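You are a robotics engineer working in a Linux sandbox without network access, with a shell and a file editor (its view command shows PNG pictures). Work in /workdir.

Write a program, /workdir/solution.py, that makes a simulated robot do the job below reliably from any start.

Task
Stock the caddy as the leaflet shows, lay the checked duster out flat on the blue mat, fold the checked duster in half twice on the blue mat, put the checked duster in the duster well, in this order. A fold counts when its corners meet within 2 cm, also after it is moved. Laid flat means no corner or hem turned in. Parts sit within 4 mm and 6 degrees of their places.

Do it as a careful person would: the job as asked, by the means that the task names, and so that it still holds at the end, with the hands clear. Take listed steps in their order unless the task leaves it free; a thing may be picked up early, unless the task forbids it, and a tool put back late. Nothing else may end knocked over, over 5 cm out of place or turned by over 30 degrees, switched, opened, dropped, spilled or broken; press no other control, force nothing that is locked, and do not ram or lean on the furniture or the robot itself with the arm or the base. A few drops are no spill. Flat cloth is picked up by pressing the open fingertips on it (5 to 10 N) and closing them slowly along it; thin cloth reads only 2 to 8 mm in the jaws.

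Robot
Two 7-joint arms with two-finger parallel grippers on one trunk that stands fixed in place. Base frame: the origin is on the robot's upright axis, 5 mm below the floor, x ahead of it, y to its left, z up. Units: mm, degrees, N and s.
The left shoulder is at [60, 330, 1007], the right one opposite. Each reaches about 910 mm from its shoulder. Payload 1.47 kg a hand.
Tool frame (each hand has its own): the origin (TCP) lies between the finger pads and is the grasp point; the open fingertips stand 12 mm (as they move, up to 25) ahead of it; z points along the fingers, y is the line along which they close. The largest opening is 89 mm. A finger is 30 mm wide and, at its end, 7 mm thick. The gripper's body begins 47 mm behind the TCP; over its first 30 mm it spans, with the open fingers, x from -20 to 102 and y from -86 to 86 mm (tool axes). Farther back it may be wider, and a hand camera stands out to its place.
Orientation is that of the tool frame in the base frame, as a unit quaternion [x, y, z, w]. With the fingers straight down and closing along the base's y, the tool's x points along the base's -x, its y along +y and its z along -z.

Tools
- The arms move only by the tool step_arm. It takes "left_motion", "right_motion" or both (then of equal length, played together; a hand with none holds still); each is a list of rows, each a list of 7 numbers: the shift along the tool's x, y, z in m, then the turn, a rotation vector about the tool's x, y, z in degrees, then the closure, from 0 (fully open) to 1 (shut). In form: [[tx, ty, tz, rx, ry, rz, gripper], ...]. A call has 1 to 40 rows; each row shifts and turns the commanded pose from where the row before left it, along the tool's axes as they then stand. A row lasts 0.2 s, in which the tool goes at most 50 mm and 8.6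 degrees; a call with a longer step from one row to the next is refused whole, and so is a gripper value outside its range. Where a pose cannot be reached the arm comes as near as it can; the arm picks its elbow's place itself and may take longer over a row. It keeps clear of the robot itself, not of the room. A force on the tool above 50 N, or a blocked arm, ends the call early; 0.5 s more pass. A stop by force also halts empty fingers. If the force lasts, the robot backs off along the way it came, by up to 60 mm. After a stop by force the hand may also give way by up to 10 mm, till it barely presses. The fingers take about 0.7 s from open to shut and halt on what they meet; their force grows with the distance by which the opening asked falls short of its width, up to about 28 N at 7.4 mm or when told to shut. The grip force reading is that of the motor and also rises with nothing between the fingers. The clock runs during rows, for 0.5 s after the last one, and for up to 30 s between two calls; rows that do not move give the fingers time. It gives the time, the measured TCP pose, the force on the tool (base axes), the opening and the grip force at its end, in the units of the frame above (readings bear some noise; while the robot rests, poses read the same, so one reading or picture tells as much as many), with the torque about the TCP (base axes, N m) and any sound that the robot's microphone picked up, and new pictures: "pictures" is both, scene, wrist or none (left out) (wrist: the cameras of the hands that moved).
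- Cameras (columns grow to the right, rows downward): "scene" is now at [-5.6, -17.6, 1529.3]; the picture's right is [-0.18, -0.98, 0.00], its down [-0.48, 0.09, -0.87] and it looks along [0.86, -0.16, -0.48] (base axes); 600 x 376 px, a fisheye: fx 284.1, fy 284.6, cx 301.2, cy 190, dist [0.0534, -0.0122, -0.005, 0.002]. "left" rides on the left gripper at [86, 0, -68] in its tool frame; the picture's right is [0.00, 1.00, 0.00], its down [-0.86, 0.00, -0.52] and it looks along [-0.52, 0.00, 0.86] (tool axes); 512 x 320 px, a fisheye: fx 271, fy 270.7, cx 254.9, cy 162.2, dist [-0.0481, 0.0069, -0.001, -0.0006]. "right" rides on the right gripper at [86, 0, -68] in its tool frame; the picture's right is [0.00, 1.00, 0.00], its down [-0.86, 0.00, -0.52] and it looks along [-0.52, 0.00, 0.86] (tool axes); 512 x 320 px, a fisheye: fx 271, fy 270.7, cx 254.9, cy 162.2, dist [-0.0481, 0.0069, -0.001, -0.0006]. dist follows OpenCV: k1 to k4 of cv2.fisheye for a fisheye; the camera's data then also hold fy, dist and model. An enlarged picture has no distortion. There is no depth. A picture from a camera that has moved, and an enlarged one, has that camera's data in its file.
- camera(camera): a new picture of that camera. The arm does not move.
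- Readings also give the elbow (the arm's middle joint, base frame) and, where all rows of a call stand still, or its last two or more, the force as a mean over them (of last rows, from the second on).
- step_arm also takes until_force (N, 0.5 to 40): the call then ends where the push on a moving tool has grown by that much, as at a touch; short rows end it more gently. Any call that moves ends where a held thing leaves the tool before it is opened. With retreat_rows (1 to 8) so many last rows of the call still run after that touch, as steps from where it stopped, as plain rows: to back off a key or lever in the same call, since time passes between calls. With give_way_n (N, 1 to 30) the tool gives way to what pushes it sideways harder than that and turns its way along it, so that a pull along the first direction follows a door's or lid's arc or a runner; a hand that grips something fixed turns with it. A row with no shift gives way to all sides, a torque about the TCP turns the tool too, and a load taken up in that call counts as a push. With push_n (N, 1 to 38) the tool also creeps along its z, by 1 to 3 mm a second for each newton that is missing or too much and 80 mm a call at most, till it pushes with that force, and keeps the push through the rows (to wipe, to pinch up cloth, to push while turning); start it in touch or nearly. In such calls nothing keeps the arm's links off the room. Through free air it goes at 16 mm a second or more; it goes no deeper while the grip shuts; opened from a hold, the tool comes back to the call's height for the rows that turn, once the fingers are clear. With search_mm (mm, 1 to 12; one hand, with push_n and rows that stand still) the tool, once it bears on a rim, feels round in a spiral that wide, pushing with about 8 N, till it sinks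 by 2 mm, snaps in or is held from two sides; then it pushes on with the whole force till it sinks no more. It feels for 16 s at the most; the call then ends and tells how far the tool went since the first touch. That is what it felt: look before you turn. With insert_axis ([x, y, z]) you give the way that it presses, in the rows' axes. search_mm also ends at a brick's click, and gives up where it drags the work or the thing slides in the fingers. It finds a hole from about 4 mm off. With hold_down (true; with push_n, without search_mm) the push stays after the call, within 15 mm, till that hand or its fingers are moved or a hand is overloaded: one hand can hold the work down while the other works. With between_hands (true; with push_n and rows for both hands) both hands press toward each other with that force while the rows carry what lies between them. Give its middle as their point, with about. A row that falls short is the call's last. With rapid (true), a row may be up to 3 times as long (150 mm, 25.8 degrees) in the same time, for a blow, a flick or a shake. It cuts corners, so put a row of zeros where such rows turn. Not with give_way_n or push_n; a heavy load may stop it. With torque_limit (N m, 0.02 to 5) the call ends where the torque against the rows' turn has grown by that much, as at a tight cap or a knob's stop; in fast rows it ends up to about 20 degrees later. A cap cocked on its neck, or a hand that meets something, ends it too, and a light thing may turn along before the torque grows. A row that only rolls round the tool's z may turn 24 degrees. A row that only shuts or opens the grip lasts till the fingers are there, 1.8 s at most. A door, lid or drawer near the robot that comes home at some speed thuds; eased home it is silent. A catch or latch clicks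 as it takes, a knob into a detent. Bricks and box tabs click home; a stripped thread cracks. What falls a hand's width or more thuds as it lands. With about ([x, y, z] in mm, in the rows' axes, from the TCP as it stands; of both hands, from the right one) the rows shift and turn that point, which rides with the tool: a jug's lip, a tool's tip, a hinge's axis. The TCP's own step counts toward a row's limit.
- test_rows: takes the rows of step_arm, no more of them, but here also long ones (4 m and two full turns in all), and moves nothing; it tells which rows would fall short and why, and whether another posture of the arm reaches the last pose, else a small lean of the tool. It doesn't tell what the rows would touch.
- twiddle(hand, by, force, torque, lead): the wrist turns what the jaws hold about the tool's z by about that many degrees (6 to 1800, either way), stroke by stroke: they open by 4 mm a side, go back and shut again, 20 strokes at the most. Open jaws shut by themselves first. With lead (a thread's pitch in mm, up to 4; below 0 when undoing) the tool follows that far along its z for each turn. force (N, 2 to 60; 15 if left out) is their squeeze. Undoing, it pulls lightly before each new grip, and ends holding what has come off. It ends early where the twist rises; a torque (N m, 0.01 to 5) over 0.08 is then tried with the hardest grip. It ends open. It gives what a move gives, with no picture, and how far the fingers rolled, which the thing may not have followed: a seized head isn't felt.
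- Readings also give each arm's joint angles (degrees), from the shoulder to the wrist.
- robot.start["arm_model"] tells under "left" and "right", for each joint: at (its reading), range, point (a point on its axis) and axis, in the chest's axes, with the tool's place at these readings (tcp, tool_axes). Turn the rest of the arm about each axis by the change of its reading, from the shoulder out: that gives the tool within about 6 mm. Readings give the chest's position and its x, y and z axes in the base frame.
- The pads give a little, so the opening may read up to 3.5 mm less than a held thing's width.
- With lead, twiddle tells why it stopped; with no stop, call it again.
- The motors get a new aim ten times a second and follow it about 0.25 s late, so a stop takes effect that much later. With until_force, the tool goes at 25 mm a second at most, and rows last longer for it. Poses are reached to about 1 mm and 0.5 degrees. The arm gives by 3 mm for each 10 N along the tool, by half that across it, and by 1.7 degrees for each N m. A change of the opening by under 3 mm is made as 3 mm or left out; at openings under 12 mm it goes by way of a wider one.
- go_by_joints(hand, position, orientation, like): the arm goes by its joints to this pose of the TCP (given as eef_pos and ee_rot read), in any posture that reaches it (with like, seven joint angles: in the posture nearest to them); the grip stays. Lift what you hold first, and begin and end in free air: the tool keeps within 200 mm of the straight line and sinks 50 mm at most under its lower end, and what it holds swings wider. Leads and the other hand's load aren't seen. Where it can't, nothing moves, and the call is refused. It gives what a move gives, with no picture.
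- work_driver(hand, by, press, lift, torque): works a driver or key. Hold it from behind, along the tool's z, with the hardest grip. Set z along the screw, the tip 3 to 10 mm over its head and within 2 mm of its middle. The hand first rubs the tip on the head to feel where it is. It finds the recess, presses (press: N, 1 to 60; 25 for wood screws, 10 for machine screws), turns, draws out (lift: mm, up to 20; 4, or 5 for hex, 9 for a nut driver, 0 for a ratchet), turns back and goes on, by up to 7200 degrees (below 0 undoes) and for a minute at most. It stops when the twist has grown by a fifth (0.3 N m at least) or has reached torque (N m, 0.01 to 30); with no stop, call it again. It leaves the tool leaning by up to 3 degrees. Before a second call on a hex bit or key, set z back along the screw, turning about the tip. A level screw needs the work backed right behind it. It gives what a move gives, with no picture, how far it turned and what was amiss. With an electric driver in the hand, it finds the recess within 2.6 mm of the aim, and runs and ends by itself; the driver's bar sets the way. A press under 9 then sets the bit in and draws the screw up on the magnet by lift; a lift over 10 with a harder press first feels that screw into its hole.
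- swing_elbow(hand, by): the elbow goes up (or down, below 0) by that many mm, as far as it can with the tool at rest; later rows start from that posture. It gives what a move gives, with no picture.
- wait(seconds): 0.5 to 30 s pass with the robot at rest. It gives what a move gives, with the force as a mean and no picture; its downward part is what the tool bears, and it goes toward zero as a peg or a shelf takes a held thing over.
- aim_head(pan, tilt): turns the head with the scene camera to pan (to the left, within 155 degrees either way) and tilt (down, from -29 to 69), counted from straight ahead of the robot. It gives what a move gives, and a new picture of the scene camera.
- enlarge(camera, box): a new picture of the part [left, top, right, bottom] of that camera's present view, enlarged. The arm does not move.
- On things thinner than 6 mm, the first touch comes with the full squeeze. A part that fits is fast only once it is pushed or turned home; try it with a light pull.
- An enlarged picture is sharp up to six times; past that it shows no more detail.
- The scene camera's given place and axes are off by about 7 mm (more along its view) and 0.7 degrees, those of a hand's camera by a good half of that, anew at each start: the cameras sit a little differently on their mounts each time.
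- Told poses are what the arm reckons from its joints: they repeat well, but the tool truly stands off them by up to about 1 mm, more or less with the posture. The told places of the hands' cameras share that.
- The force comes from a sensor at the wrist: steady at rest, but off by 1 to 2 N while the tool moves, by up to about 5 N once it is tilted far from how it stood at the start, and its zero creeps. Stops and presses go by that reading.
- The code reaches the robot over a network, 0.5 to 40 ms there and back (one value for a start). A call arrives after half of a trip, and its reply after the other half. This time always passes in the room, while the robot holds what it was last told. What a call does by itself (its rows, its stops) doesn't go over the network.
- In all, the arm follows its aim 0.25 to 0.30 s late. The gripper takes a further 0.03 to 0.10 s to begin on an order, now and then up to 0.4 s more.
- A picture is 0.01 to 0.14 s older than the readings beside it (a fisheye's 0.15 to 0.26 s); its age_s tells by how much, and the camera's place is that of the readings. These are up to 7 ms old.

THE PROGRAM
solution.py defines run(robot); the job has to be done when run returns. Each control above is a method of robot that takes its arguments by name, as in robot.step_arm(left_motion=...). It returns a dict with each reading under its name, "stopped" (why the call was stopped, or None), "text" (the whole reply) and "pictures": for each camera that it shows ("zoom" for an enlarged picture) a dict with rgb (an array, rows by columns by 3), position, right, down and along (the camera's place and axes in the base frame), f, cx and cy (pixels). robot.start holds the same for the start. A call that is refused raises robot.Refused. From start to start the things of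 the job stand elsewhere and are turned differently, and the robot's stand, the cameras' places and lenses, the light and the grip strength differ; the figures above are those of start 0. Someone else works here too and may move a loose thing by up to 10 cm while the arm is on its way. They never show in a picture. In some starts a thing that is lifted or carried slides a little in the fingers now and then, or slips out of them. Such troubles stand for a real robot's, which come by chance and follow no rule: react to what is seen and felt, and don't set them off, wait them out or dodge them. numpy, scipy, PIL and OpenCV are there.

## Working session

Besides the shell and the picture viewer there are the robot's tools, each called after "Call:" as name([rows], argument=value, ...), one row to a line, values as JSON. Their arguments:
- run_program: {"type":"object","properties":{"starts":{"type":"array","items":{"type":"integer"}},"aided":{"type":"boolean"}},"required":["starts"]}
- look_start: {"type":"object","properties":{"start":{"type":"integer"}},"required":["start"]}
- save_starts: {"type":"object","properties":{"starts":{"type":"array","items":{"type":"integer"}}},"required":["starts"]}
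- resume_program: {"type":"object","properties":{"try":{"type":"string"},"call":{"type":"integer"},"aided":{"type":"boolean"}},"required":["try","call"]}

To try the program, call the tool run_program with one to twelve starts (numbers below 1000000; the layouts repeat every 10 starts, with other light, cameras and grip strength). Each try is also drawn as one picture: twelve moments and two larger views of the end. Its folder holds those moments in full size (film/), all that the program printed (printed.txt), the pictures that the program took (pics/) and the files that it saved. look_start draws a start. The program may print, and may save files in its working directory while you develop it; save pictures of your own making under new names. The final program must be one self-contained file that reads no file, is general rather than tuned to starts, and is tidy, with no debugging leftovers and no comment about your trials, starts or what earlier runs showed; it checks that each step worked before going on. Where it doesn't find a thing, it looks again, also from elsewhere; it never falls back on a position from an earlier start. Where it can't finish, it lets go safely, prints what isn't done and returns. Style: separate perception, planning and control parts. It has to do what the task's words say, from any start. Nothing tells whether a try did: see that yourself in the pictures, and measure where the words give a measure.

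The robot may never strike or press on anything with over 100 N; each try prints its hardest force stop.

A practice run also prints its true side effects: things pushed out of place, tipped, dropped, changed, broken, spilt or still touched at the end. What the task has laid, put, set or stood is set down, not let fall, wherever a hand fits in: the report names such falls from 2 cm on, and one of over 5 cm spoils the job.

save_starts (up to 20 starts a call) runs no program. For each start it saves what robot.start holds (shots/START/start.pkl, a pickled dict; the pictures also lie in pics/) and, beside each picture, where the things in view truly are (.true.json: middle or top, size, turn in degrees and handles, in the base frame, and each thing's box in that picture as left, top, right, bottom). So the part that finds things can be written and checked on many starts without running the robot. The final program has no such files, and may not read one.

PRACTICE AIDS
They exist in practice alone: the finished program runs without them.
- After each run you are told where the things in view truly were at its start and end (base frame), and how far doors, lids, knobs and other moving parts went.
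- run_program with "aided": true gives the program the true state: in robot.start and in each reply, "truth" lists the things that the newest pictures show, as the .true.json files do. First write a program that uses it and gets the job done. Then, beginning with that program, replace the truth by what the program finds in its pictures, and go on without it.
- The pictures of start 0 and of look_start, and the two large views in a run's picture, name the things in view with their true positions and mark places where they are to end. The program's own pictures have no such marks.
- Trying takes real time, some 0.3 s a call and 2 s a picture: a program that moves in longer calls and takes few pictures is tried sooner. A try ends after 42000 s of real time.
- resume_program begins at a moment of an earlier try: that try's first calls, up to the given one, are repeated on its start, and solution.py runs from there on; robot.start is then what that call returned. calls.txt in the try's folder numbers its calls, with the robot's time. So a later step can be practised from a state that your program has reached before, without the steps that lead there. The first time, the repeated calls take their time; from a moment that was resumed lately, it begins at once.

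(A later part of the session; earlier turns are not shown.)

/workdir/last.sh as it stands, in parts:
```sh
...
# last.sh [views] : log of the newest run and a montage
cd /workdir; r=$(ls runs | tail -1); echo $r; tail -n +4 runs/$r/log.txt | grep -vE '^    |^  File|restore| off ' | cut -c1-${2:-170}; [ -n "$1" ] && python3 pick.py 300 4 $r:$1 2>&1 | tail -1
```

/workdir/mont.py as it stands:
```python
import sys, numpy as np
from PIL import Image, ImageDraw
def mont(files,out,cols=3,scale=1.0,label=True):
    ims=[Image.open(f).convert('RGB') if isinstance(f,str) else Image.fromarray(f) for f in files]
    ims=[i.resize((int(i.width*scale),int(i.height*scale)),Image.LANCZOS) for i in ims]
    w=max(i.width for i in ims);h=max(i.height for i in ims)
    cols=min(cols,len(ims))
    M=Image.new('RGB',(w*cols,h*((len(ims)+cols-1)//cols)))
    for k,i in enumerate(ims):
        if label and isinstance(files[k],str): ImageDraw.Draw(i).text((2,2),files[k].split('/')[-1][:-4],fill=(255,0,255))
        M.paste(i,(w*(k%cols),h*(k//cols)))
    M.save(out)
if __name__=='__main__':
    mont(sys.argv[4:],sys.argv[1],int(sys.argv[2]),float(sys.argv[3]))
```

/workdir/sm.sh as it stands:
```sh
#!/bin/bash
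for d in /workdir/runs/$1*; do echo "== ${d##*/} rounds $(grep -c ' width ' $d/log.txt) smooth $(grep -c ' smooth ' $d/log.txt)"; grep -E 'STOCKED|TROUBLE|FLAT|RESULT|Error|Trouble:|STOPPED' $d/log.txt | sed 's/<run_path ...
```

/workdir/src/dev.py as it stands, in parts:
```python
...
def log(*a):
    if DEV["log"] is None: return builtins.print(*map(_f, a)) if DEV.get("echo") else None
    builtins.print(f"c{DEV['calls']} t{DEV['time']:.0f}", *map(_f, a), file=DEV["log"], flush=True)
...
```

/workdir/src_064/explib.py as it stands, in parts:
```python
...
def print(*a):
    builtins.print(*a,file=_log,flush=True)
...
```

Call:
run_program(starts=[70,71,72,73,74,75,76,77,78,79], aided=true)

```text
start 70: the program ran to its end; ended at 1749 s after 805 calls; force stops 0; side effects: none; picture: runs/090_start70/film.png
truly, at the start (base frame, mm): chalk carton middle [568.0, 447.0, 799.0], turned -89.0 degrees; chalk carton middle [570.0, 359.0, 799.0], turned -89.0 degrees; chalk carton middle [572.0, 271.0, 799.0], turned -89.0 degrees; chalk carton middle [574.0, 183.0, 799.0], turned -89.0 degrees; board rubber middle [586.0, -2.0, 774.0], turned 9.0 degrees; chalk holder middle [730.0, 17.0, 808.0], turned -89.0 degrees; checked duster middle [722.0, -270.0, 763.0], its own corners [[716.0, -217.0, 746.0], [643.0, -245.0, 762.0], [757.0, -409.0, 746.0], [777.0, -230.0, 748.0]], 25% lying open; blue mat top [723.0, -257.0, 745.0], turned -89.0 degrees; duster well top [747.0, 172.0, 761.0], turned -89.0 degrees; caddy kit board middle [697.0, 242.0, 763.0], turned -89.0 degrees; blackboard caddy middle [745.0, 243.0, 774.0], turned -89.0 degrees
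truly, at the end (base frame, mm): chalk carton middle [766.0, 386.0, 804.0], turned -89.0 degrees; chalk carton middle [662.0, 384.0, 804.0], turned -88.0 degrees; chalk carton middle [819.0, 387.0, 804.0], turned -89.0 degrees; chalk carton middle [714.0, 385.0, 804.0], turned -89.0 degrees; board rubber middle [789.0, 309.0, 779.0], turned 91.0 degrees; chalk holder middle [676.0, 307.0, 815.0], turned 48.0 degrees; checked duster middle [763.0, 172.0, 769.0], its own corners [[812.0, 250.0, 773.0], [805.0, 251.0, 762.0], [817.0, 240.0, 776.0], [810.0, 247.0, 768.0]], 24% lying open; blue mat top [723.0, -257.0, 745.0], turned -89.0 degrees; duster well top [747.0, 172.0, 761.0], turned -89.0 degrees; caddy kit board middle [697.0, 242.0, 763.0], turned -89.0 degrees; blackboard caddy middle [745.0, 243.0, 774.0], turned -89.0 degrees; school t-shirt middle [987.0, 193.0, 781.0], its own corners (two of the hem, then the upper outer ends) [[907.0, 196.0, 747.0], [982.0, 216.0, 747.0], [1006.0, 95.0, 746.0], [925.0, 265.0, 748.0]], the middle of its top edge [1081.0, 142.0, 747.0], 17% lying open

start 71: the program ran to its end; ended at 1426 s after 707 calls; force stops 0; side effects: none; picture: runs/090_start71/film.png
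truly, at the start (base frame, mm): chalk carton middle [597.0, 462.0, 785.0], turned -95.0 degrees; chalk carton middle [589.0, 375.0, 785.0], turned -95.0 degrees; chalk carton middle [581.0, 287.0, 785.0], turned -95.0 degrees; chalk carton middle [573.0, 200.0, 785.0], turned -95.0 degrees; board rubber middle [565.0, 11.0, 761.0], turned 162.0 degrees; chalk holder middle [710.0, 16.0, 795.0], turned -95.0 degrees; checked duster middle [660.0, -279.0, 747.0], its own corners [[650.0, -219.0, 733.0], [578.0, -249.0, 738.0], [689.0, -395.0, 733.0], [711.0, -234.0, 734.0]], 30% lying open; blue mat top [672.0, -255.0, 732.0], turned -95.0 degrees; duster well top [744.0, 169.0, 748.0], turned -95.0 degrees; caddy kit board middle [703.0, 244.0, 749.0], turned -95.0 degrees; blackboard caddy middle [750.0, 240.0, 760.0], turned -95.0 degrees
truly, at the end (base frame, mm): chalk carton middle [789.0, 380.0, 790.0], turned -95.0 degrees; chalk carton middle [685.0, 390.0, 790.0], turned -95.0 degrees; chalk carton middle [841.0, 375.0, 790.0], turned -95.0 degrees; chalk carton middle [737.0, 384.0, 790.0], turned -95.0 degrees; board rubber middle [801.0, 301.0, 766.0], turned -96.0 degrees; chalk holder middle [690.0, 312.0, 802.0], turned -80.0 degrees; checked duster middle [740.0, 180.0, 752.0], its own corners [[796.0, 237.0, 760.0], [806.0, 240.0, 753.0], [811.0, 242.0, 751.0], [812.0, 240.0, 749.0]], 25% lying open; blue mat top [672.0, -255.0, 732.0], turned -95.0 degrees; duster well top [745.0, 169.0, 748.0], turned -95.0 degrees; caddy kit board middle [703.0, 244.0, 749.0], turned -95.0 degrees; blackboard caddy middle [751.0, 240.0, 760.0], turned -95.0 degrees; school t-shirt middle [985.0, 163.0, 767.0], its own corners (two of the hem, then the upper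 outer ends) [[906.0, 175.0, 733.0], [983.0, 186.0, 733.0], [993.0, 64.0, 733.0], [932.0, 241.0, 734.0]], the middle of its top edge [1072.0, 102.0, 733.0], 17% lying open

start 72: the program ran to its end; ended at 1551 s after 769 calls; force stops 0; side effects: none; picture: runs/090_start72/film.png
truly, at the start (base frame, mm): chalk carton middle [508.0, 498.0, 799.0], turned -104.0 degrees; chalk carton middle [542.0, 382.0, 799.0], turned -88.0 degrees; chalk carton middle [544.0, 294.0, 799.0], turned -88.0 degrees; chalk carton middle [547.0, 206.0, 799.0], turned -88.0 degrees; board rubber middle [548.0, -2.0, 773.0], turned -35.0 degrees; chalk holder middle [704.0, 40.0, 809.0], turned -88.0 degrees; checked duster middle [769.0, -246.0, 761.0], its own corners [[739.0, -202.0, 747.0], [676.0, -229.0, 758.0], [813.0, -377.0, 747.0], [809.0, -207.0, 748.0]], 30% lying open; blue mat top [699.0, -234.0, 746.0], turned -88.0 degrees; duster well top [720.0, 196.0, 762.0], turned -88.0 degrees; caddy kit board middle [670.0, 265.0, 763.0], turned -88.0 degrees; blackboard caddy middle [718.0, 267.0, 774.0], turned -88.0 degrees
truly, at the end (base frame, mm): chalk carton middle [738.0, 410.0, 804.0], turned -88.0 degrees; chalk carton middle [634.0, 408.0, 804.0], turned -88.0 degrees; chalk carton middle [790.0, 412.0, 804.0], turned -89.0 degrees; chalk carton middle [686.0, 409.0, 804.0], turned -88.0 degrees; board rubber middle [762.0, 334.0, 780.0], turned -88.0 degrees; chalk holder middle [648.0, 331.0, 816.0], turned -63.0 degrees; checked duster middle [707.0, 199.0, 767.0], its own corners [[751.0, 276.0, 773.0], [777.0, 264.0, 777.0], [770.0, 274.0, 766.0], [757.0, 239.0, 769.0]], 27% lying open; blue mat top [699.0, -234.0, 746.0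], turned -88.0 degrees; duster well top [720.0, 196.0, 762.0], turned -88.0 degrees; caddy kit board middle [670.0, 265.0, 763.0], turned -88.0 degrees; blackboard caddy middle [718.0, 267.0, 774.0], turned -88.0 degrees; school t-shirt middle [960.0, 219.0, 781.0], its own corners (two of the hem, then the upper outer ends) [[880.0, 221.0, 748.0], [955.0, 241.0, 747.0], [980.0, 121.0, 747.0], [898.0, 290.0, 749.0]], the middle of its top edge [1054.0, 169.0, 748.0], 17% lying open

start 73: the program ran to its end; ended at 1327 s after 634 calls; force stops 0; side effects: none; picture: runs/090_start73/film.png
truly, at the start (base frame, mm): chalk carton middle [529.0, 475.0, 798.0], turned -88.0 degrees; chalk carton middle [532.0, 387.0, 798.0], turned -88.0 degrees; chalk carton middle [534.0, 299.0, 798.0], turned -88.0 degrees; chalk carton middle [537.0, 211.0, 798.0], turned -88.0 degrees; board rubber middle [542.0, 24.0, 774.0], turned 115.0 degrees; chalk holder middle [695.0, 46.0, 808.0], turned -88.0 degrees; checked duster middle [754.0, -223.0, 763.0], its own corners [[735.0, -167.0, 745.0], [668.0, -229.0, 761.0], [812.0, -297.0, 745.0], [815.0, -184.0, 745.0]], 24% lying open; blue mat top [691.0, -228.0, 745.0], turned -88.0 degrees; duster well top [711.0, 202.0, 761.0], turned -88.0 degrees; caddy kit board middle [660.0, 271.0, 762.0], turned -88.0 degrees; blackboard caddy middle [708.0, 273.0, 773.0], turned -88.0 degrees
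truly, at the end (base frame, mm): chalk carton middle [727.0, 417.0, 803.0], turned -88.0 degrees; chalk carton middle [623.0, 414.0, 803.0], turned -88.0 degrees; chalk carton middle [779.0, 419.0, 803.0], turned -88.0 degrees; chalk carton middle [676.0, 416.0, 803.0], turned -88.0 degrees; board rubber middle [750.0, 341.0, 779.0], turned 92.0 degrees; chalk holder middle [637.0, 338.0, 815.0], turned -42.0 degrees; checked duster middle [554.0, -103.0, 748.0], its own corners [[452.0, -109.0, 740.0], [457.0, -107.0, 730.0], [474.0, -91.0, 745.0], [470.0, -89.0, 751.0]], 28% lying open; blue mat top [691.0, -228.0, 745.0], turned -88.0 degrees; duster well top [709.0, 203.0, 761.0], turned -88.0 degrees

start 74: the program ran to its end; ended at 1224 s after 584 calls; force stops 0; side effects: none; picture: runs/090_start74/film.png
truly, at the start (base frame, mm): chalk carton middle [520.0, 564.0, 801.0], turned 79.0 degrees; chalk carton middle [562.0, 450.0, 801.0], turned -90.0 degrees; chalk carton middle [553.0, 174.0, 801.0], turned 165.0 degrees; chalk carton middle [562.0, 274.0, 801.0], turned -90.0 degrees; board rubber middle [627.0, 75.0, 776.0], turned 177.0 degrees; chalk holder middle [716.0, 105.0, 810.0], turned -90.0 degrees; checked duster middle [763.0, -196.0, 764.0], its own corners [[747.0, -145.0, 748.0], [671.0, -176.0, 763.0], [807.0, -312.0, 748.0], [799.0, -149.0, 753.0]], 29% lying open; blue mat top [704.0, -169.0, 747.0], turned -90.0 degrees; duster well top [736.0, 260.0, 763.0], turned -90.0 degrees
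truly, at the end (base frame, mm): chalk carton middle [760.0, 474.0, 806.0], turned 90.0 degrees; chalk carton middle [655.0, 474.0, 806.0], turned -89.0 degrees; chalk carton middle [811.0, 474.0, 806.0], turned -90.0 degrees; chalk carton middle [707.0, 474.0, 806.0], turned -90.0 degrees; board rubber middle [780.0, 397.0, 781.0], turned -90.0 degrees; chalk holder middle [667.0, 397.0, 817.0], turned -79.0 degrees; checked duster middle [561.0, -77.0, 754.0], its own corners [[459.0, -49.0, 750.0], [476.0, -53.0, 745.0], [502.0, -41.0, 760.0], [470.0, -59.0, 751.0]], 28% lying open; blue mat top [704.0, -169.0, 747.0], turned -90.0 degrees; duster well top [736.0, 260.0, 763.0], turned -90.0 degrees

start 75: the program ran to its end; ended at 1105 s after 555 calls; force stops 0; side effects: none; picture: runs/090_start75/film.png
truly, at the start (base frame, mm): chalk carton middle [503.0, 570.0, 793.0], turned -85.0 degrees; chalk carton middle [510.0, 482.0, 793.0], turned -85.0 degrees; chalk carton middle [518.0, 395.0, 793.0], turned -85.0 degrees; chalk carton middle [525.0, 307.0, 793.0], turned -85.0 degrees; board rubber middle [534.0, 188.0, 768.0], turned 5.0 degrees; chalk holder middle [691.0, 150.0, 802.0], turned -85.0 degrees; checked duster middle [763.0, -131.0, 754.0], its own corners [[708.0, -100.0, 740.0], [682.0, -174.0, 755.0], [863.0, -171.0, 740.0], [773.0, -61.0, 740.0]], 29% lying open; blue mat top [700.0, -124.0, 739.0], turned -85.0 degrees; duster well top [698.0, 306.0, 755.0], turned -85.0 degrees
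truly, at the end (base frame, mm): chalk carton middle [705.0, 522.0, 798.0], turned -86.0 degrees; chalk carton middle [602.0, 513.0, 798.0], turned -85.0 degrees; chalk carton middle [757.0, 526.0, 798.0], turned -85.0 degrees; chalk carton middle [654.0, 518.0, 798.0], turned -86.0 degrees; board rubber middle [733.0, 445.0, 773.0], turned 95.0 degrees; chalk holder middle [619.0, 437.0, 809.0], turned -69.0 degrees; checked duster middle [705.0, 302.0, 761.0], its own corners [[747.0, 388.0, 756.0], [763.0, 370.0, 760.0], [753.0, 372.0, 758.0], [766.0, 364.0, 763.0]], 27% lying open; blue mat top [700.0, -124.0, 739.0], turned -85.0 degrees; duster well top [698.0, 306.0, 755.0], turned -85.0 degrees; caddy kit board middle [645.0, 373.0, 757.0], turned -85.0 degrees; blackboard caddy middle [693.0, 377.0, 768.0], turned -85.0 degrees; school t-shirt middle [937.0, 341.0, 774.0], its own corners (two of the hem, then the upper outer ends) [[856.0, 339.0, 741.0], [930.0, 363.0, 740.0], [961.0, 244.0, 740.0], [871.0, 409.0, 742.0]], the middle of its top edge [1033.0, 296.0, 741.0], 17% lying open

start 76: the program ran to its end; ended at 1415 s after 693 calls; force stops 0; side effects: none; picture: runs/090_start76/film.png
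truly, at the start (base frame, mm): chalk carton middle [547.0, 401.0, 787.0], turned -88.0 degrees; chalk carton middle [550.0, 313.0, 787.0], turned -88.0 degrees; chalk carton middle [553.0, 225.0, 787.0], turned -88.0 degrees; chalk carton middle [556.0, 137.0, 787.0], turned -88.0 degrees; board rubber middle [547.0, 33.0, 762.0], turned -35.0 degrees; chalk holder middle [715.0, -28.0, 796.0], turned -88.0 degrees; checked duster middle [699.0, -289.0, 749.0], its own corners [[682.0, -230.0, 734.0], [615.0, -273.0, 743.0], [727.0, -416.0, 734.0], [758.0, -246.0, 736.0]], 30% lying open; blue mat top [711.0, -302.0, 733.0], turned -88.0 degrees; duster well top [730.0, 128.0, 749.0], turned -88.0 degrees
truly, at the end (base frame, mm): chalk carton middle [746.0, 343.0, 792.0], turned -88.0 degrees; chalk carton middle [643.0, 339.0, 792.0], turned -88.0 degrees; chalk carton middle [798.0, 345.0, 792.0], turned -88.0 degrees; chalk carton middle [694.0, 341.0, 792.0], turned -88.0 degrees; board rubber middle [770.0, 266.0, 767.0], turned -89.0 degrees; chalk holder middle [657.0, 262.0, 803.0], turned -73.0 degrees; checked duster middle [718.0, 148.0, 754.0], its own corners [[780.0, 194.0, 760.0], [769.0, 223.0, 760.0], [800.0, 206.0, 750.0], [786.0, 196.0, 750.0]], 27% lying open; blue mat top [711.0, -302.0, 733.0], turned -88.0 degrees; duster well top [730.0, 128.0, 749.0], turned -88.0 degrees; blackboard caddy middle [727.0, 199.0, 762.0], turned -88.0 degrees; caddy kit board middle [679.0, 197.0, 751.0], turned -88.0 degrees; school t-shirt middle [970.0, 152.0, 768.0], its own corners (two of the hem, then the upper outer ends) [[889.0, 154.0, 735.0], [964.0, 175.0, 734.0], [990.0, 54.0, 734.0], [907.0, 223.0, 736.0]], the middle of its top edge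 [1064.0, 102.0, 735.0], 17% lying open

start 77: the program ran to its end; ended at 1381 s after 673 calls; force stops 0; side effects: none; picture: runs/090_start77/film.png
truly, at the start (base frame, mm): chalk carton middle [525.0, 593.0, 785.0], turned -86.0 degrees; chalk carton middle [531.0, 505.0, 785.0], turned -86.0 degrees; chalk carton middle [538.0, 418.0, 785.0], turned -86.0 degrees; chalk carton middle [557.0, 206.0, 785.0], turned 16.0 degrees; board rubber middle [623.0, 126.0, 758.0], turned 132.0 degrees; chalk holder middle [710.0, 172.0, 795.0], turned -86.0 degrees; checked duster middle [705.0, -111.0, 749.0], its own corners [[679.0, -59.0, 733.0], [618.0, -80.0, 740.0], [744.0, -180.0, 733.0], [738.0, -51.0, 739.0]], 26% lying open; blue mat top [719.0, -102.0, 732.0], turned -86.0 degrees; duster well top [719.0, 328.0, 748.0], turned -86.0 degrees
truly, at the end (base frame, mm): chalk carton middle [727.0, 544.0, 790.0], turned -86.0 degrees; chalk carton middle [624.0, 536.0, 790.0], turned -86.0 degrees; chalk carton middle [779.0, 548.0, 790.0], turned -86.0 degrees; chalk carton middle [675.0, 540.0, 790.0], turned 94.0 degrees; board rubber middle [754.0, 468.0, 766.0], turned 94.0 degrees; chalk holder middle [641.0, 460.0, 802.0], turned -70.0 degrees; checked duster middle [711.0, 346.0, 752.0], its own corners [[778.0, 409.0, 750.0], [780.0, 404.0, 761.0], [774.0, 407.0, 757.0], [763.0, 404.0, 768.0]], 25% lying open; blue mat top [719.0, -102.0, 732.0], turned -86.0 degrees; duster well top [719.0, 328.0, 748.0], turned -86.0 degrees; caddy kit board middle [665.0, 395.0, 749.0], turned -86.0 degrees; blackboard caddy middle [714.0, 399.0, 760.0], turned -86.0 degrees; school t-shirt middle [957.0, 363.0, 767.0], its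 own corners (two of the hem, then the upper outer ends) [[877.0, 361.0, 734.0], [951.0, 385.0, 733.0], [981.0, 266.0, 733.0], [891.0, 431.0, 735.0]], the middle of its top edge [1053.0, 317.0, 733.0], 17% lying open

start 78: the program ran to its end; ended at 1547 s after 754 calls; force stops 0; side effects: none; picture: runs/090_start78/film.png
truly, at the start (base frame, mm): chalk carton middle [549.0, 411.0, 797.0], turned -90.0 degrees; chalk carton middle [549.0, 323.0, 797.0], turned -90.0 degrees; chalk carton middle [548.0, 235.0, 797.0], turned -90.0 degrees; chalk carton middle [617.0, -106.0, 756.0], turned -18.0 degrees; board rubber middle [535.0, 66.0, 773.0], turned -162.0 degrees; chalk holder middle [699.0, -24.0, 807.0], turned -90.0 degrees; checked duster middle [716.0, -341.0, 760.0], its own corners [[682.0, -305.0, 744.0], [632.0, -352.0, 758.0], [804.0, -436.0, 744.0], [738.0, -284.0, 747.0]], 26% lying open; blue mat top [684.0, -298.0, 744.0], turned -90.0 degrees; duster well top [720.0, 131.0, 760.0], turned -90.0 degrees
truly, at the end (base frame, mm): chalk carton middle [746.0, 345.0, 802.0], turned -90.0 degrees; chalk carton middle [642.0, 346.0, 802.0], turned -90.0 degrees; chalk carton middle [797.0, 345.0, 802.0], turned -91.0 degrees; chalk carton middle [694.0, 345.0, 802.0], turned 89.0 degrees; board rubber middle [766.0, 267.0, 778.0], turned -91.0 degrees; chalk holder middle [653.0, 268.0, 814.0], turned -63.0 degrees; checked duster middle [741.0, 122.0, 767.0], its own corners [[772.0, 207.0, 766.0], [807.0, 179.0, 772.0], [789.0, 213.0, 763.0], [784.0, 205.0, 764.0]], 27% lying open; blue mat top [684.0, -298.0, 744.0], turned -90.0 degrees; duster well top [720.0, 131.0, 760.0], turned -90.0 degrees; caddy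 kit board middle [673.0, 202.0, 761.0], turned -90.0 degrees; blackboard caddy middle [721.0, 202.0, 772.0], turned -90.0 degrees; school t-shirt middle [961.0, 145.0, 779.0], its own corners (two of the hem, then the upper outer ends) [[881.0, 150.0, 745.0], [957.0, 168.0, 745.0], [977.0, 47.0, 745.0], [901.0, 219.0, 746.0]], the middle of its top edge [1053.0, 92.0, 745.0], 17% lying open

start 79: the program ran to its end; ended at 1186 s after 591 calls; force stops 0; side effects: none; picture: runs/090_start79/film.png
truly, at the start (base frame, mm): chalk carton middle [486.0, 726.0, 747.0], turned 35.0 degrees; chalk carton middle [528.0, 544.0, 789.0], turned -86.0 degrees; chalk carton middle [535.0, 456.0, 789.0], turned -86.0 degrees; chalk carton middle [541.0, 368.0, 789.0], turned -86.0 degrees; board rubber middle [581.0, 165.0, 762.0], turned 116.0 degrees; chalk holder middle [707.0, 210.0, 798.0], turned -86.0 degrees; checked duster middle [790.0, -103.0, 752.0], its own corners [[773.0, -45.0, 736.0], [697.0, -81.0, 742.0], [850.0, -187.0, 736.0], [838.0, -42.0, 736.0]], 30% lying open; blue mat top [714.0, -64.0, 735.0], turned -86.0 degrees; duster well top [715.0, 366.0, 751.0], turned -86.0 degrees; caddy kit board middle [662.0, 433.0, 753.0], turned -86.0 degrees; blackboard caddy middle [710.0, 437.0, 764.0], turned -86.0 degrees
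truly, at the end (base frame, mm): chalk carton middle [724.0, 582.0, 794.0], turned -85.0 degrees; chalk carton middle [619.0, 574.0, 794.0], turned -85.0 degrees; chalk carton middle [776.0, 586.0, 794.0], turned -86.0 degrees; chalk carton middle [672.0, 578.0, 794.0], turned -86.0 degrees; board rubber middle [751.0, 506.0, 769.0], turned 95.0 degrees; chalk holder middle [638.0, 498.0, 805.0], turned -55.0 degrees; checked duster middle [718.0, 385.0, 757.0], its own corners [[774.0, 456.0, 757.0], [779.0, 453.0, 757.0], [777.0, 461.0, 756.0], [778.0, 448.0, 759.0]], 25% lying open; blue mat top [714.0, -64.0, 735.0], turned -86.0 degrees; duster well top [715.0, 366.0, 751.0], turned -86.0 degrees; caddy kit board middle [662.0, 433.0, 753.0], turned -86.0 degrees; blackboard caddy middle [710.0, 437.0, 764.0], turned -86.0 degrees; school t-shirt middle [954.0, 400.0, 771.0], its own corners (two of the hem, then the upper outer ends) [[873.0, 399.0, 737.0], [948.0, 423.0, 737.0], [978.0, 303.0, 736.0], [888.0, 469.0, 738.0]], the middle of its top edge [1050.0, 355.0, 737.0], 17% lying open
```

```bash
cd /workdir; ./sm.sh 090 110
```

```text
== 090_start70 rounds 8 smooth 3
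c72 t164 TROUBLE the yellow carton is not between the fingers
c173 t397 TROUBLE the chalk holder sits askew in the jaws
c250 t621 STOCKED []
c373 t853 FLAT
c406 t926 RESULT F1 14.00 
c415 t947 RESULT TURNED 14.00 
c443 t1010 RESULT F2 21.00 
c468 t1061 RESULT WELL 28.00 [[95,501,19],[116,487,20],[100,502,19],[88,485,20]] open 0.24 top 38
c567 t1270 TROUBLE the hands cannot get there
c706 t1531 FLAT
c735 t1595 RESULT F1 10.00 
c744 t1617 RESULT TURNED 10.00 
c772 t1680 RESULT F2 21.00 
c805 t1749 RESULT WELL 21.00 [[102,505,26],[95,506,15],[107,494,29],[100,502,21]] open 0.24 top 37
== 090_start71 rounds 8 smooth 3
c60 t122    STOPPED: stopped in row 8 (left hand): it sank and bears again, or is held from two sides; the com
c138 t269 STOCKED []
c331 t634 FLAT
c360 t696 RESULT F1 10.00 
c369 t718 RESULT TURNED 11.00 
c397 t780 RESULT F2 8.00 
c422 t831 RESULT WELL 10.00 [[89,508,24],[94,502,24],[90,507,19],[84,503,25]] open 0.25 top 38
c616 t1230 FLAT
c645 t1292 RESULT F1 15.00 
c654 t1314 RESULT TURNED 15.00 
c682 t1375 RESULT F2 12.00 
c707 t1426 RESULT WELL 20.00 [[78,502,29],[88,506,22],[93,508,20],[94,506,18]] open 0.25 top 31
== 090_start72 rounds 8 smooth 1
c129 t255 STOCKED []
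c184 t369 TROUBLE the duster has been moved
c191 t382 TROUBLE the duster has been moved
c198 t394 TROUBLE the duster has been moved
c205 t406 TROUBLE the duster has been moved
c212 t419 TROUBLE the duster has been moved
c219 t431 TROUBLE the duster has been moved
c226 t443 TROUBLE the duster has been moved
c233 t455 TROUBLE the duster has been moved
c240 t468 TROUBLE the duster has been moved
c247 t480 TROUBLE the duster has been moved
c249 t484 TROUBLE! the duster does not lie flat
c255 t493 TROUBLE the duster has been moved
c262 t505 TROUBLE the duster has been moved
c269 t518 TROUBLE the duster has been moved
c276 t530 TROUBLE the duster has been moved
c283 t544 TROUBLE the duster has been moved
c290 t557 TROUBLE the duster has been moved
c297 t569 TROUBLE the duster has been moved
c304 t582 TROUBLE the duster has been moved
c367 t696 FLAT
c396 t762 RESULT F1 5.00 
c405 t784 RESULT TURNED 5.00 
c433 t848 RESULT F2 9.00 
c458 t900 RESULT WELL 12.00 [[97,506,23],[106,501,17],[104,499,19],[102,504,18]] open 0.25 top 38
c538 t1069    STOPPED: stopped in row 15 (right hand): the held thing left the tool; the commanded pose is now
c538 t1069 TROUBLE a move was stopped in row 15 (right hand): the held thing left the tool; the commanded pose
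c662 t1316 FLAT
c699 t1396 RESULT F1 35.00 
c708 t1418 RESULT TURNED 36.00 
c736 t1481 RESULT F2 39.00 
c769 t1552 RESULT WELL 38.00 [[65,510,27],[90,498,31],[84,508,20],[70,473,23]] open 0.27 top 40
== 090_start73 rounds 6 smooth 2
c134 t288 TROUBLE the chalk holder sits askew in the jaws
c159 t349 STOCKED []
c219 t465    STOPPED: stopped in row 2 (right hand): the held thing left the tool; the commanded pose is now t
c332 t688 FLAT
c361 t751 RESULT F1 14.00 
c370 t773 RESULT TURNED 14.00 
c398 t836 RESULT F2 13.00 
c423 t887 RESULT WELL 15.00 [[102,503,19],[100,512,18],[100,501,28],[94,509,17]] open 0.25 top 35
c432 t905    STOPPED: stopped in row 15 (left hand): the held thing left the tool; the commanded pose is now t
c543 t1124 FLAT
c572 t1187 RESULT F1 29.00 
c581 t1209 RESULT TURNED 29.00 
c609 t1274 RESULT F2 32.00 
c632 t1324 TROUBLE! the fingers did not catch the hem
== 090_start74 rounds 5 smooth 4
c131 t277 STOCKED []
c257 t532 FLAT
c286 t596 RESULT F1 18.00 
c295 t618 RESULT TURNED 17.00 
c323 t681 RESULT F2 38.00 
c348 t735 RESULT WELL 38.00 [[76,498,27],[78,487,38],[85,496,27],[101,473,38]] open 0.26 top 41
c493 t1020 FLAT
c522 t1084 RESULT F1 21.00 
c531 t1106 RESULT TURNED 21.00 
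c559 t1169 RESULT F2 30.00 
c582 t1220 TROUBLE! the fingers did not catch the hem
== 090_start75 rounds 4 smooth 5
c125 t244 STOCKED []
c329 t642 TROUBLE the right hand fell short of its aim
c389 t757 TROUBLE the right hand fell short of its aim
c464 t902 FLAT
c493 t965 RESULT F1 12.00 
c502 t986 RESULT TURNED 12.00 
c530 t1051 RESULT F2 31.00 
c555 t1105 RESULT WELL 31.00 [[86,507,17],[101,487,21],[91,490,19],[104,481,24]] open 0.27 top 45
== 090_start76 rounds 8 smooth 3
c125 t252 STOCKED []
c267 t527 FLAT
c296 t593 RESULT F1 17.00 
c305 t615 RESULT TURNED 13.00 
c333 t678 RESULT F2 14.00 
c358 t730 RESULT WELL 10.00 [[104,504,25],[98,510,23],[97,506,30],[101,503,22]] open 0.25 top 39
c594 t1195 FLAT
c623 t1262 RESULT F1 28.00 
c632 t1284 RESULT TURNED 26.00 
c660 t1346 RESULT F2 35.00 
c693 t1415 RESULT WELL 37.00 [[85,493,27],[75,522,27],[105,504,17],[91,495,17]] open 0.27 top 37
== 090_start77 rounds 7 smooth 4
c115 t230    STOPPED: stopped in row 4 (left hand): the held thing left the tool; the commanded pose is now th
c115 t230 TROUBLE a move was stopped in row 4 (left hand): the held thing left the tool; the commanded pose is
c139 t272 STOCKED []
c311 t618 FLAT
c340 t680 RESULT F1 16.00 
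c349 t702 RESULT TURNED 16.00 
c377 t767 RESULT F2 29.00 
c406 t831 RESULT WELL 31.00 [[93,501,29],[97,482,39],[86,509,29],[91,484,27]] open 0.23 top 44
c582 t1180 FLAT
c611 t1243 RESULT F1 12.00 
c620 t1264 RESULT TURNED 13.00 
c648 t1329 RESULT F2 17.00 
c673 t1381 RESULT WELL 24.00 [[98,505,17],[100,500,28],[94,503,24],[83,501,35]] open 0.25 top 34
== 090_start78 rounds 7 smooth 5
c76 t178    STOPPED: stopped in row 5 (right hand): the held thing left the tool; the commanded pose is now th
c76 t178 TROUBLE a move was stopped in row 5 (right hand): the held thing left the tool; the commanded pose is
c185 t411 STOCKED []
c322 t670 FLAT
c351 t736 RESULT F1 12.00 
c360 t757 RESULT TURNED 12.00 
c380 t806 TROUBLE! the lower half did not come to lie flat
c400 t844 TROUBLE the hands cannot get there
c418 t875 TROUBLE the hands cannot get there
c655 t1330 FLAT
c684 t1394 RESULT F1 13.00 
c693 t1416 RESULT TURNED 12.00 
c721 t1479 RESULT F2 42.00 
c754 t1547 RESULT WELL 45.00 [[84,505,22],[119,478,28],[100,511,19],[96,503,20]] open 0.27 top 44
== 090_start79 rounds 4 smooth 6
c145 t303    STOPPED: stopped in row 8 (left hand): it sank and bears again, or is held from two sides; the co
c150 t310 STOCKED []
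c274 t551 FLAT
c307 t621 RESULT F1 115.00 
c307 t621 TROUBLE! the first fold went wrong
c496 t972 FLAT
c525 t1035 RESULT F1 9.00 
c534 t1058 RESULT TURNED 9.00 
c566 t1133 RESULT F2 13.00 
c591 t1186 RESULT WELL 13.00 [[100,514,22],[105,511,22],[103,519,21],[103,506,24]] open 0.25 top 42
```

```bash
cd /workdir; cat > tmp/fe.py <<'E'
import sys; sys.path.insert(0,'/workdir')
from lib import *
import re,json
def arrs(l): return [np.array(x.split(),float) for x in re.findall(r':\[([-\d. ]+)\]',l)]
def KK(l): return np.array(json.loads(re.search(r'\[\[-?\d+,.*?\]\]',l).group(0)),float)
def f(a): return str(np.round(a).astype(int).tolist()).replace(' ','').replace('],[',' ').replace('[','').replace(']','')
for d in sorted(glob.glob(f'/workdir/runs/{sys.argv[1]}*')):
    L=open(d+'/log.txt').read().split('\n')
    for i,l in enumerate(L):
        if ' places ' not in l: continue
        g=arrs(l); K=KK(l); tr=[np.array(re.search(r'\[(.*?)\]',x).group(1).split(),float) for x in L[i-2:i]]; n=L[i-2].split()[3]
        pre=[x for x in L[:i] if ' LOOK ' in x][-1]; K0=KK(pre); post=[x for x in L[i:] if ' LOOK ' in x][0]; K1=KK(post); res=[x for x in L[i:] if 'RESULT' in x][0].split()[3:5]
        if len(sys.argv)>2 and res[0]!=sys.argv[2]: continue
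        op=re.findall(r'\] \[([\d.]+ [\d.]+)\] ',[x for x in L[:i] if ' shut ' in x][-1])[0]
        held=np.argsort(-K[:,2])[:2]; free=np.argsort(-K[:,2])[2:]
        if res[0]=='F1':
            held=held[np.argsort(-K[held,1])]; free=free[np.argsort(-K[free,1])]; s=[0,1]
        else: s=[1,1]
        H=np.array(g[2:4])[s]; T=np.array(tr)[s]
        print(d[-2:],'v'+n,res[0],res[1][:-3],op.replace('0 ',' '),'| held0',f(K0[held]-H),'| placed',f((K1[held]-T)),'| free',f((K1[free]-T)))
E
python3 tmp/fe.py 090 F1; python3 tmp/fe.py 090 F2
```

```text
70 v110 F1 14 2.4 2.10 | held0 7,0,-22 7,13,-15 | placed 13,-3,1 -2,10,6 | free -1,-3,-1 -1,12,5
70 v175 F1 10 2.1 2.40 | held0 6,3,-18 -2,8,-3 | placed -2,9,1 -2,0,9 | free -3,10,-1 0,2,-1
71 v82 F1 10 2.0 2.00 | held0 12,-8,-9 15,6,-10 | placed -6,-8,4 7,4,3 | free -9,2,2 0,7,2
71 v137 F1 15 2.0 2.00 | held0 2,-6,-3 -1,5,-16 | placed -11,3,9 4,0,15 | free -9,8,2 -3,-4,2
72 v108 F1 5 2.0 2.00 | held0 3,2,-9 2,5,-6 | placed 2,12,5 -7,-3,5 | free 4,14,1 -10,-1,1
72 v164 F1 35 2.0 2.80 | held0 12,-14,-4 4,7,0 | placed 2,-2,4 3,-4,7 | free -33,-4,9 -10,-7,1
73 v86 F1 14 1.9 1.90 | held0 3,-5,3 0,8,-1 | placed -2,0,9 -1,0,6 | free -12,6,1 1,-5,1
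73 v127 F1 29 1.9 1.90 | held0 6,0,-8 7,8,-10 | placed 2,5,3 -2,1,3 | free -22,4,8 -32,-2,6
74 v75 F1 18 1.9 2.40 | held0 -2,1,4 -4,12,-18 | placed -3,4,16 -4,-2,10 | free -10,1,0 -4,-12,3
74 v119 F1 21 1.9 1.90 | held0 -10,-7,8 2,7,-10 | placed -14,-1,14 1,4,2 | free -29,-6,5 -19,-2,0
75 v125 F1 12 1.9 1.90 | held0 14,-6,-10 -2,5,6 | placed 8,-2,3 -9,4,11 | free 3,-2,1 -8,-2,1
76 v77 F1 17 1.9 1.90 | held0 6,3,-3 11,13,-12 | placed -25,5,-1 -14,6,9 | free -12,-4,-8 -16,-3,1
76 v143 F1 28 1.9 2.30 | held0 12,1,-6 2,12,14 | placed 7,8,3 -5,5,12 | free -17,-4,9 -14,-1,7
77 v89 F1 16 2.5 2.00 | held0 1,-9,9 13,8,-11 | placed 0,5,14 4,-4,6 | free -8,2,0 -1,-7,0
77 v142 F1 12 2.0 2.00 | held0 1,-11,7 5,2,-3 | placed 0,-6,11 4,-2,7 | free 5,-4,0 -2,-4,0
78 v88 F1 12 2.0 2.00 | held0 0,3,-7 1,7,-5 | placed 0,9,8 -4,-1,5 | free 5,1,0 -2,3,0
78 v159 F1 13 2.0 2.00 | held0 4,-2,-11 0,2,-7 | placed -4,4,0 -7,0,8 | free -7,-5,0 3,0,0
79 v78 F1 115 3.1 1.90 | held0 3,-9,-22 0,3,-10 | placed 141,64,1 18,176,5 | free 48,48,1 -11,64,1
79 v131 F1 9 1.9 1.90 | held0 12,-2,-14 -3,2,-10 | placed -3,8,1 -20,-5,2 | free -11,3,1 -21,-1,3
70 v115 F2 21 2.4 2.80 | held0 9,3,-11 5,12,-2 | placed -5,0,2 1,15,5 | free -8,4,2 -17,16,-1
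70 v180 F2 21 3.1 2.80 | held0 -1,0,-8 6,3,-17 | placed -11,3,4 -9,1,-1 | free -13,13,4 0,-3,-1
71 v87 F2 8 2.3 2.90 | held0 8,2,-3 8,-1,-14 | placed -9,-2,6 -12,-3,3 | free -14,3,3 -8,-1,2
71 v142 F2 12 2.3 2.90 | held0 9,4,-9 8,2,0 | placed -10,-6,5 -6,-4,11 | free -14,-8,3 -14,-6,2
72 v113 F2 9 3.6 4.00 | held0 3,-1,-4 9,4,-13 | placed -12,-6,7 -13,-4,2 | free -11,2,3 -11,1,1
72 v169 F2 39 3.2 3.20 | held0 11,-4,2 11,32,2 | placed -11,-13,8 -11,26,7 | free -33,4,14 -25,-9,2
73 v91 F2 13 3.6 3.60 | held0 10,5,-14 4,9,3 | placed -11,-2,1 -8,8,10 | free -8,6,3 -1,0,1
73 v132 F2 32 3.1 2.90 | held0 7,-4,5 5,20,1 | placed -11,3,10 -12,27,7 | free -14,-1,1 -9,31,1
74 v80 F2 38 3.2 2.70 | held0 -1,5,12 4,-1,-5 | placed -16,3,19 -8,-5,5 | free -40,15,6 -16,-2,2
74 v124 F2 30 3.2 3.50 | held0 -4,18,11 3,2,-1 | placed -14,2,18 -4,-19,11 | free -16,-28,18 -8,-14,3
75 v130 F2 31 3.3 3.30 | held0 7,8,-5 11,6,-13 | placed -29,16,4 -18,11,2 | free -32,22,7 -13,-2,1
76 v82 F2 14 3.4 2.70 | held0 1,0,-2 11,4,-13 | placed -14,0,13 -14,-3,6 | free -15,3,6 -8,7,2
76 v148 F2 35 3.4 4.20 | held0 -3,19,-3 7,-2,-2 | placed -18,12,6 -2,-12,10 | free -30,8,1 -19,13,1
77 v94 F2 29 2.8 2.80 | held0 6,3,9 11,-3,-5 | placed 1,1,14 8,-6,4 | free -8,17,11 4,2,3
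77 v147 F2 17 2.8 3.20 | held0 8,1,9 9,7,-6 | placed 6,1,15 3,6,6 | free -4,7,8 0,7,0
78 v164 F2 42 2.8 3.60 | held0 2,0,-13 8,-5,-8 | placed -12,8,3 -3,4,6 | free -25,40,12 -17,6,1
79 v136 F2 13 2.5 3.10 | held0 6,7,-8 12,0,-9 | placed -12,11,5 -4,4,5 | free -10,7,5 -7,-1,4
```

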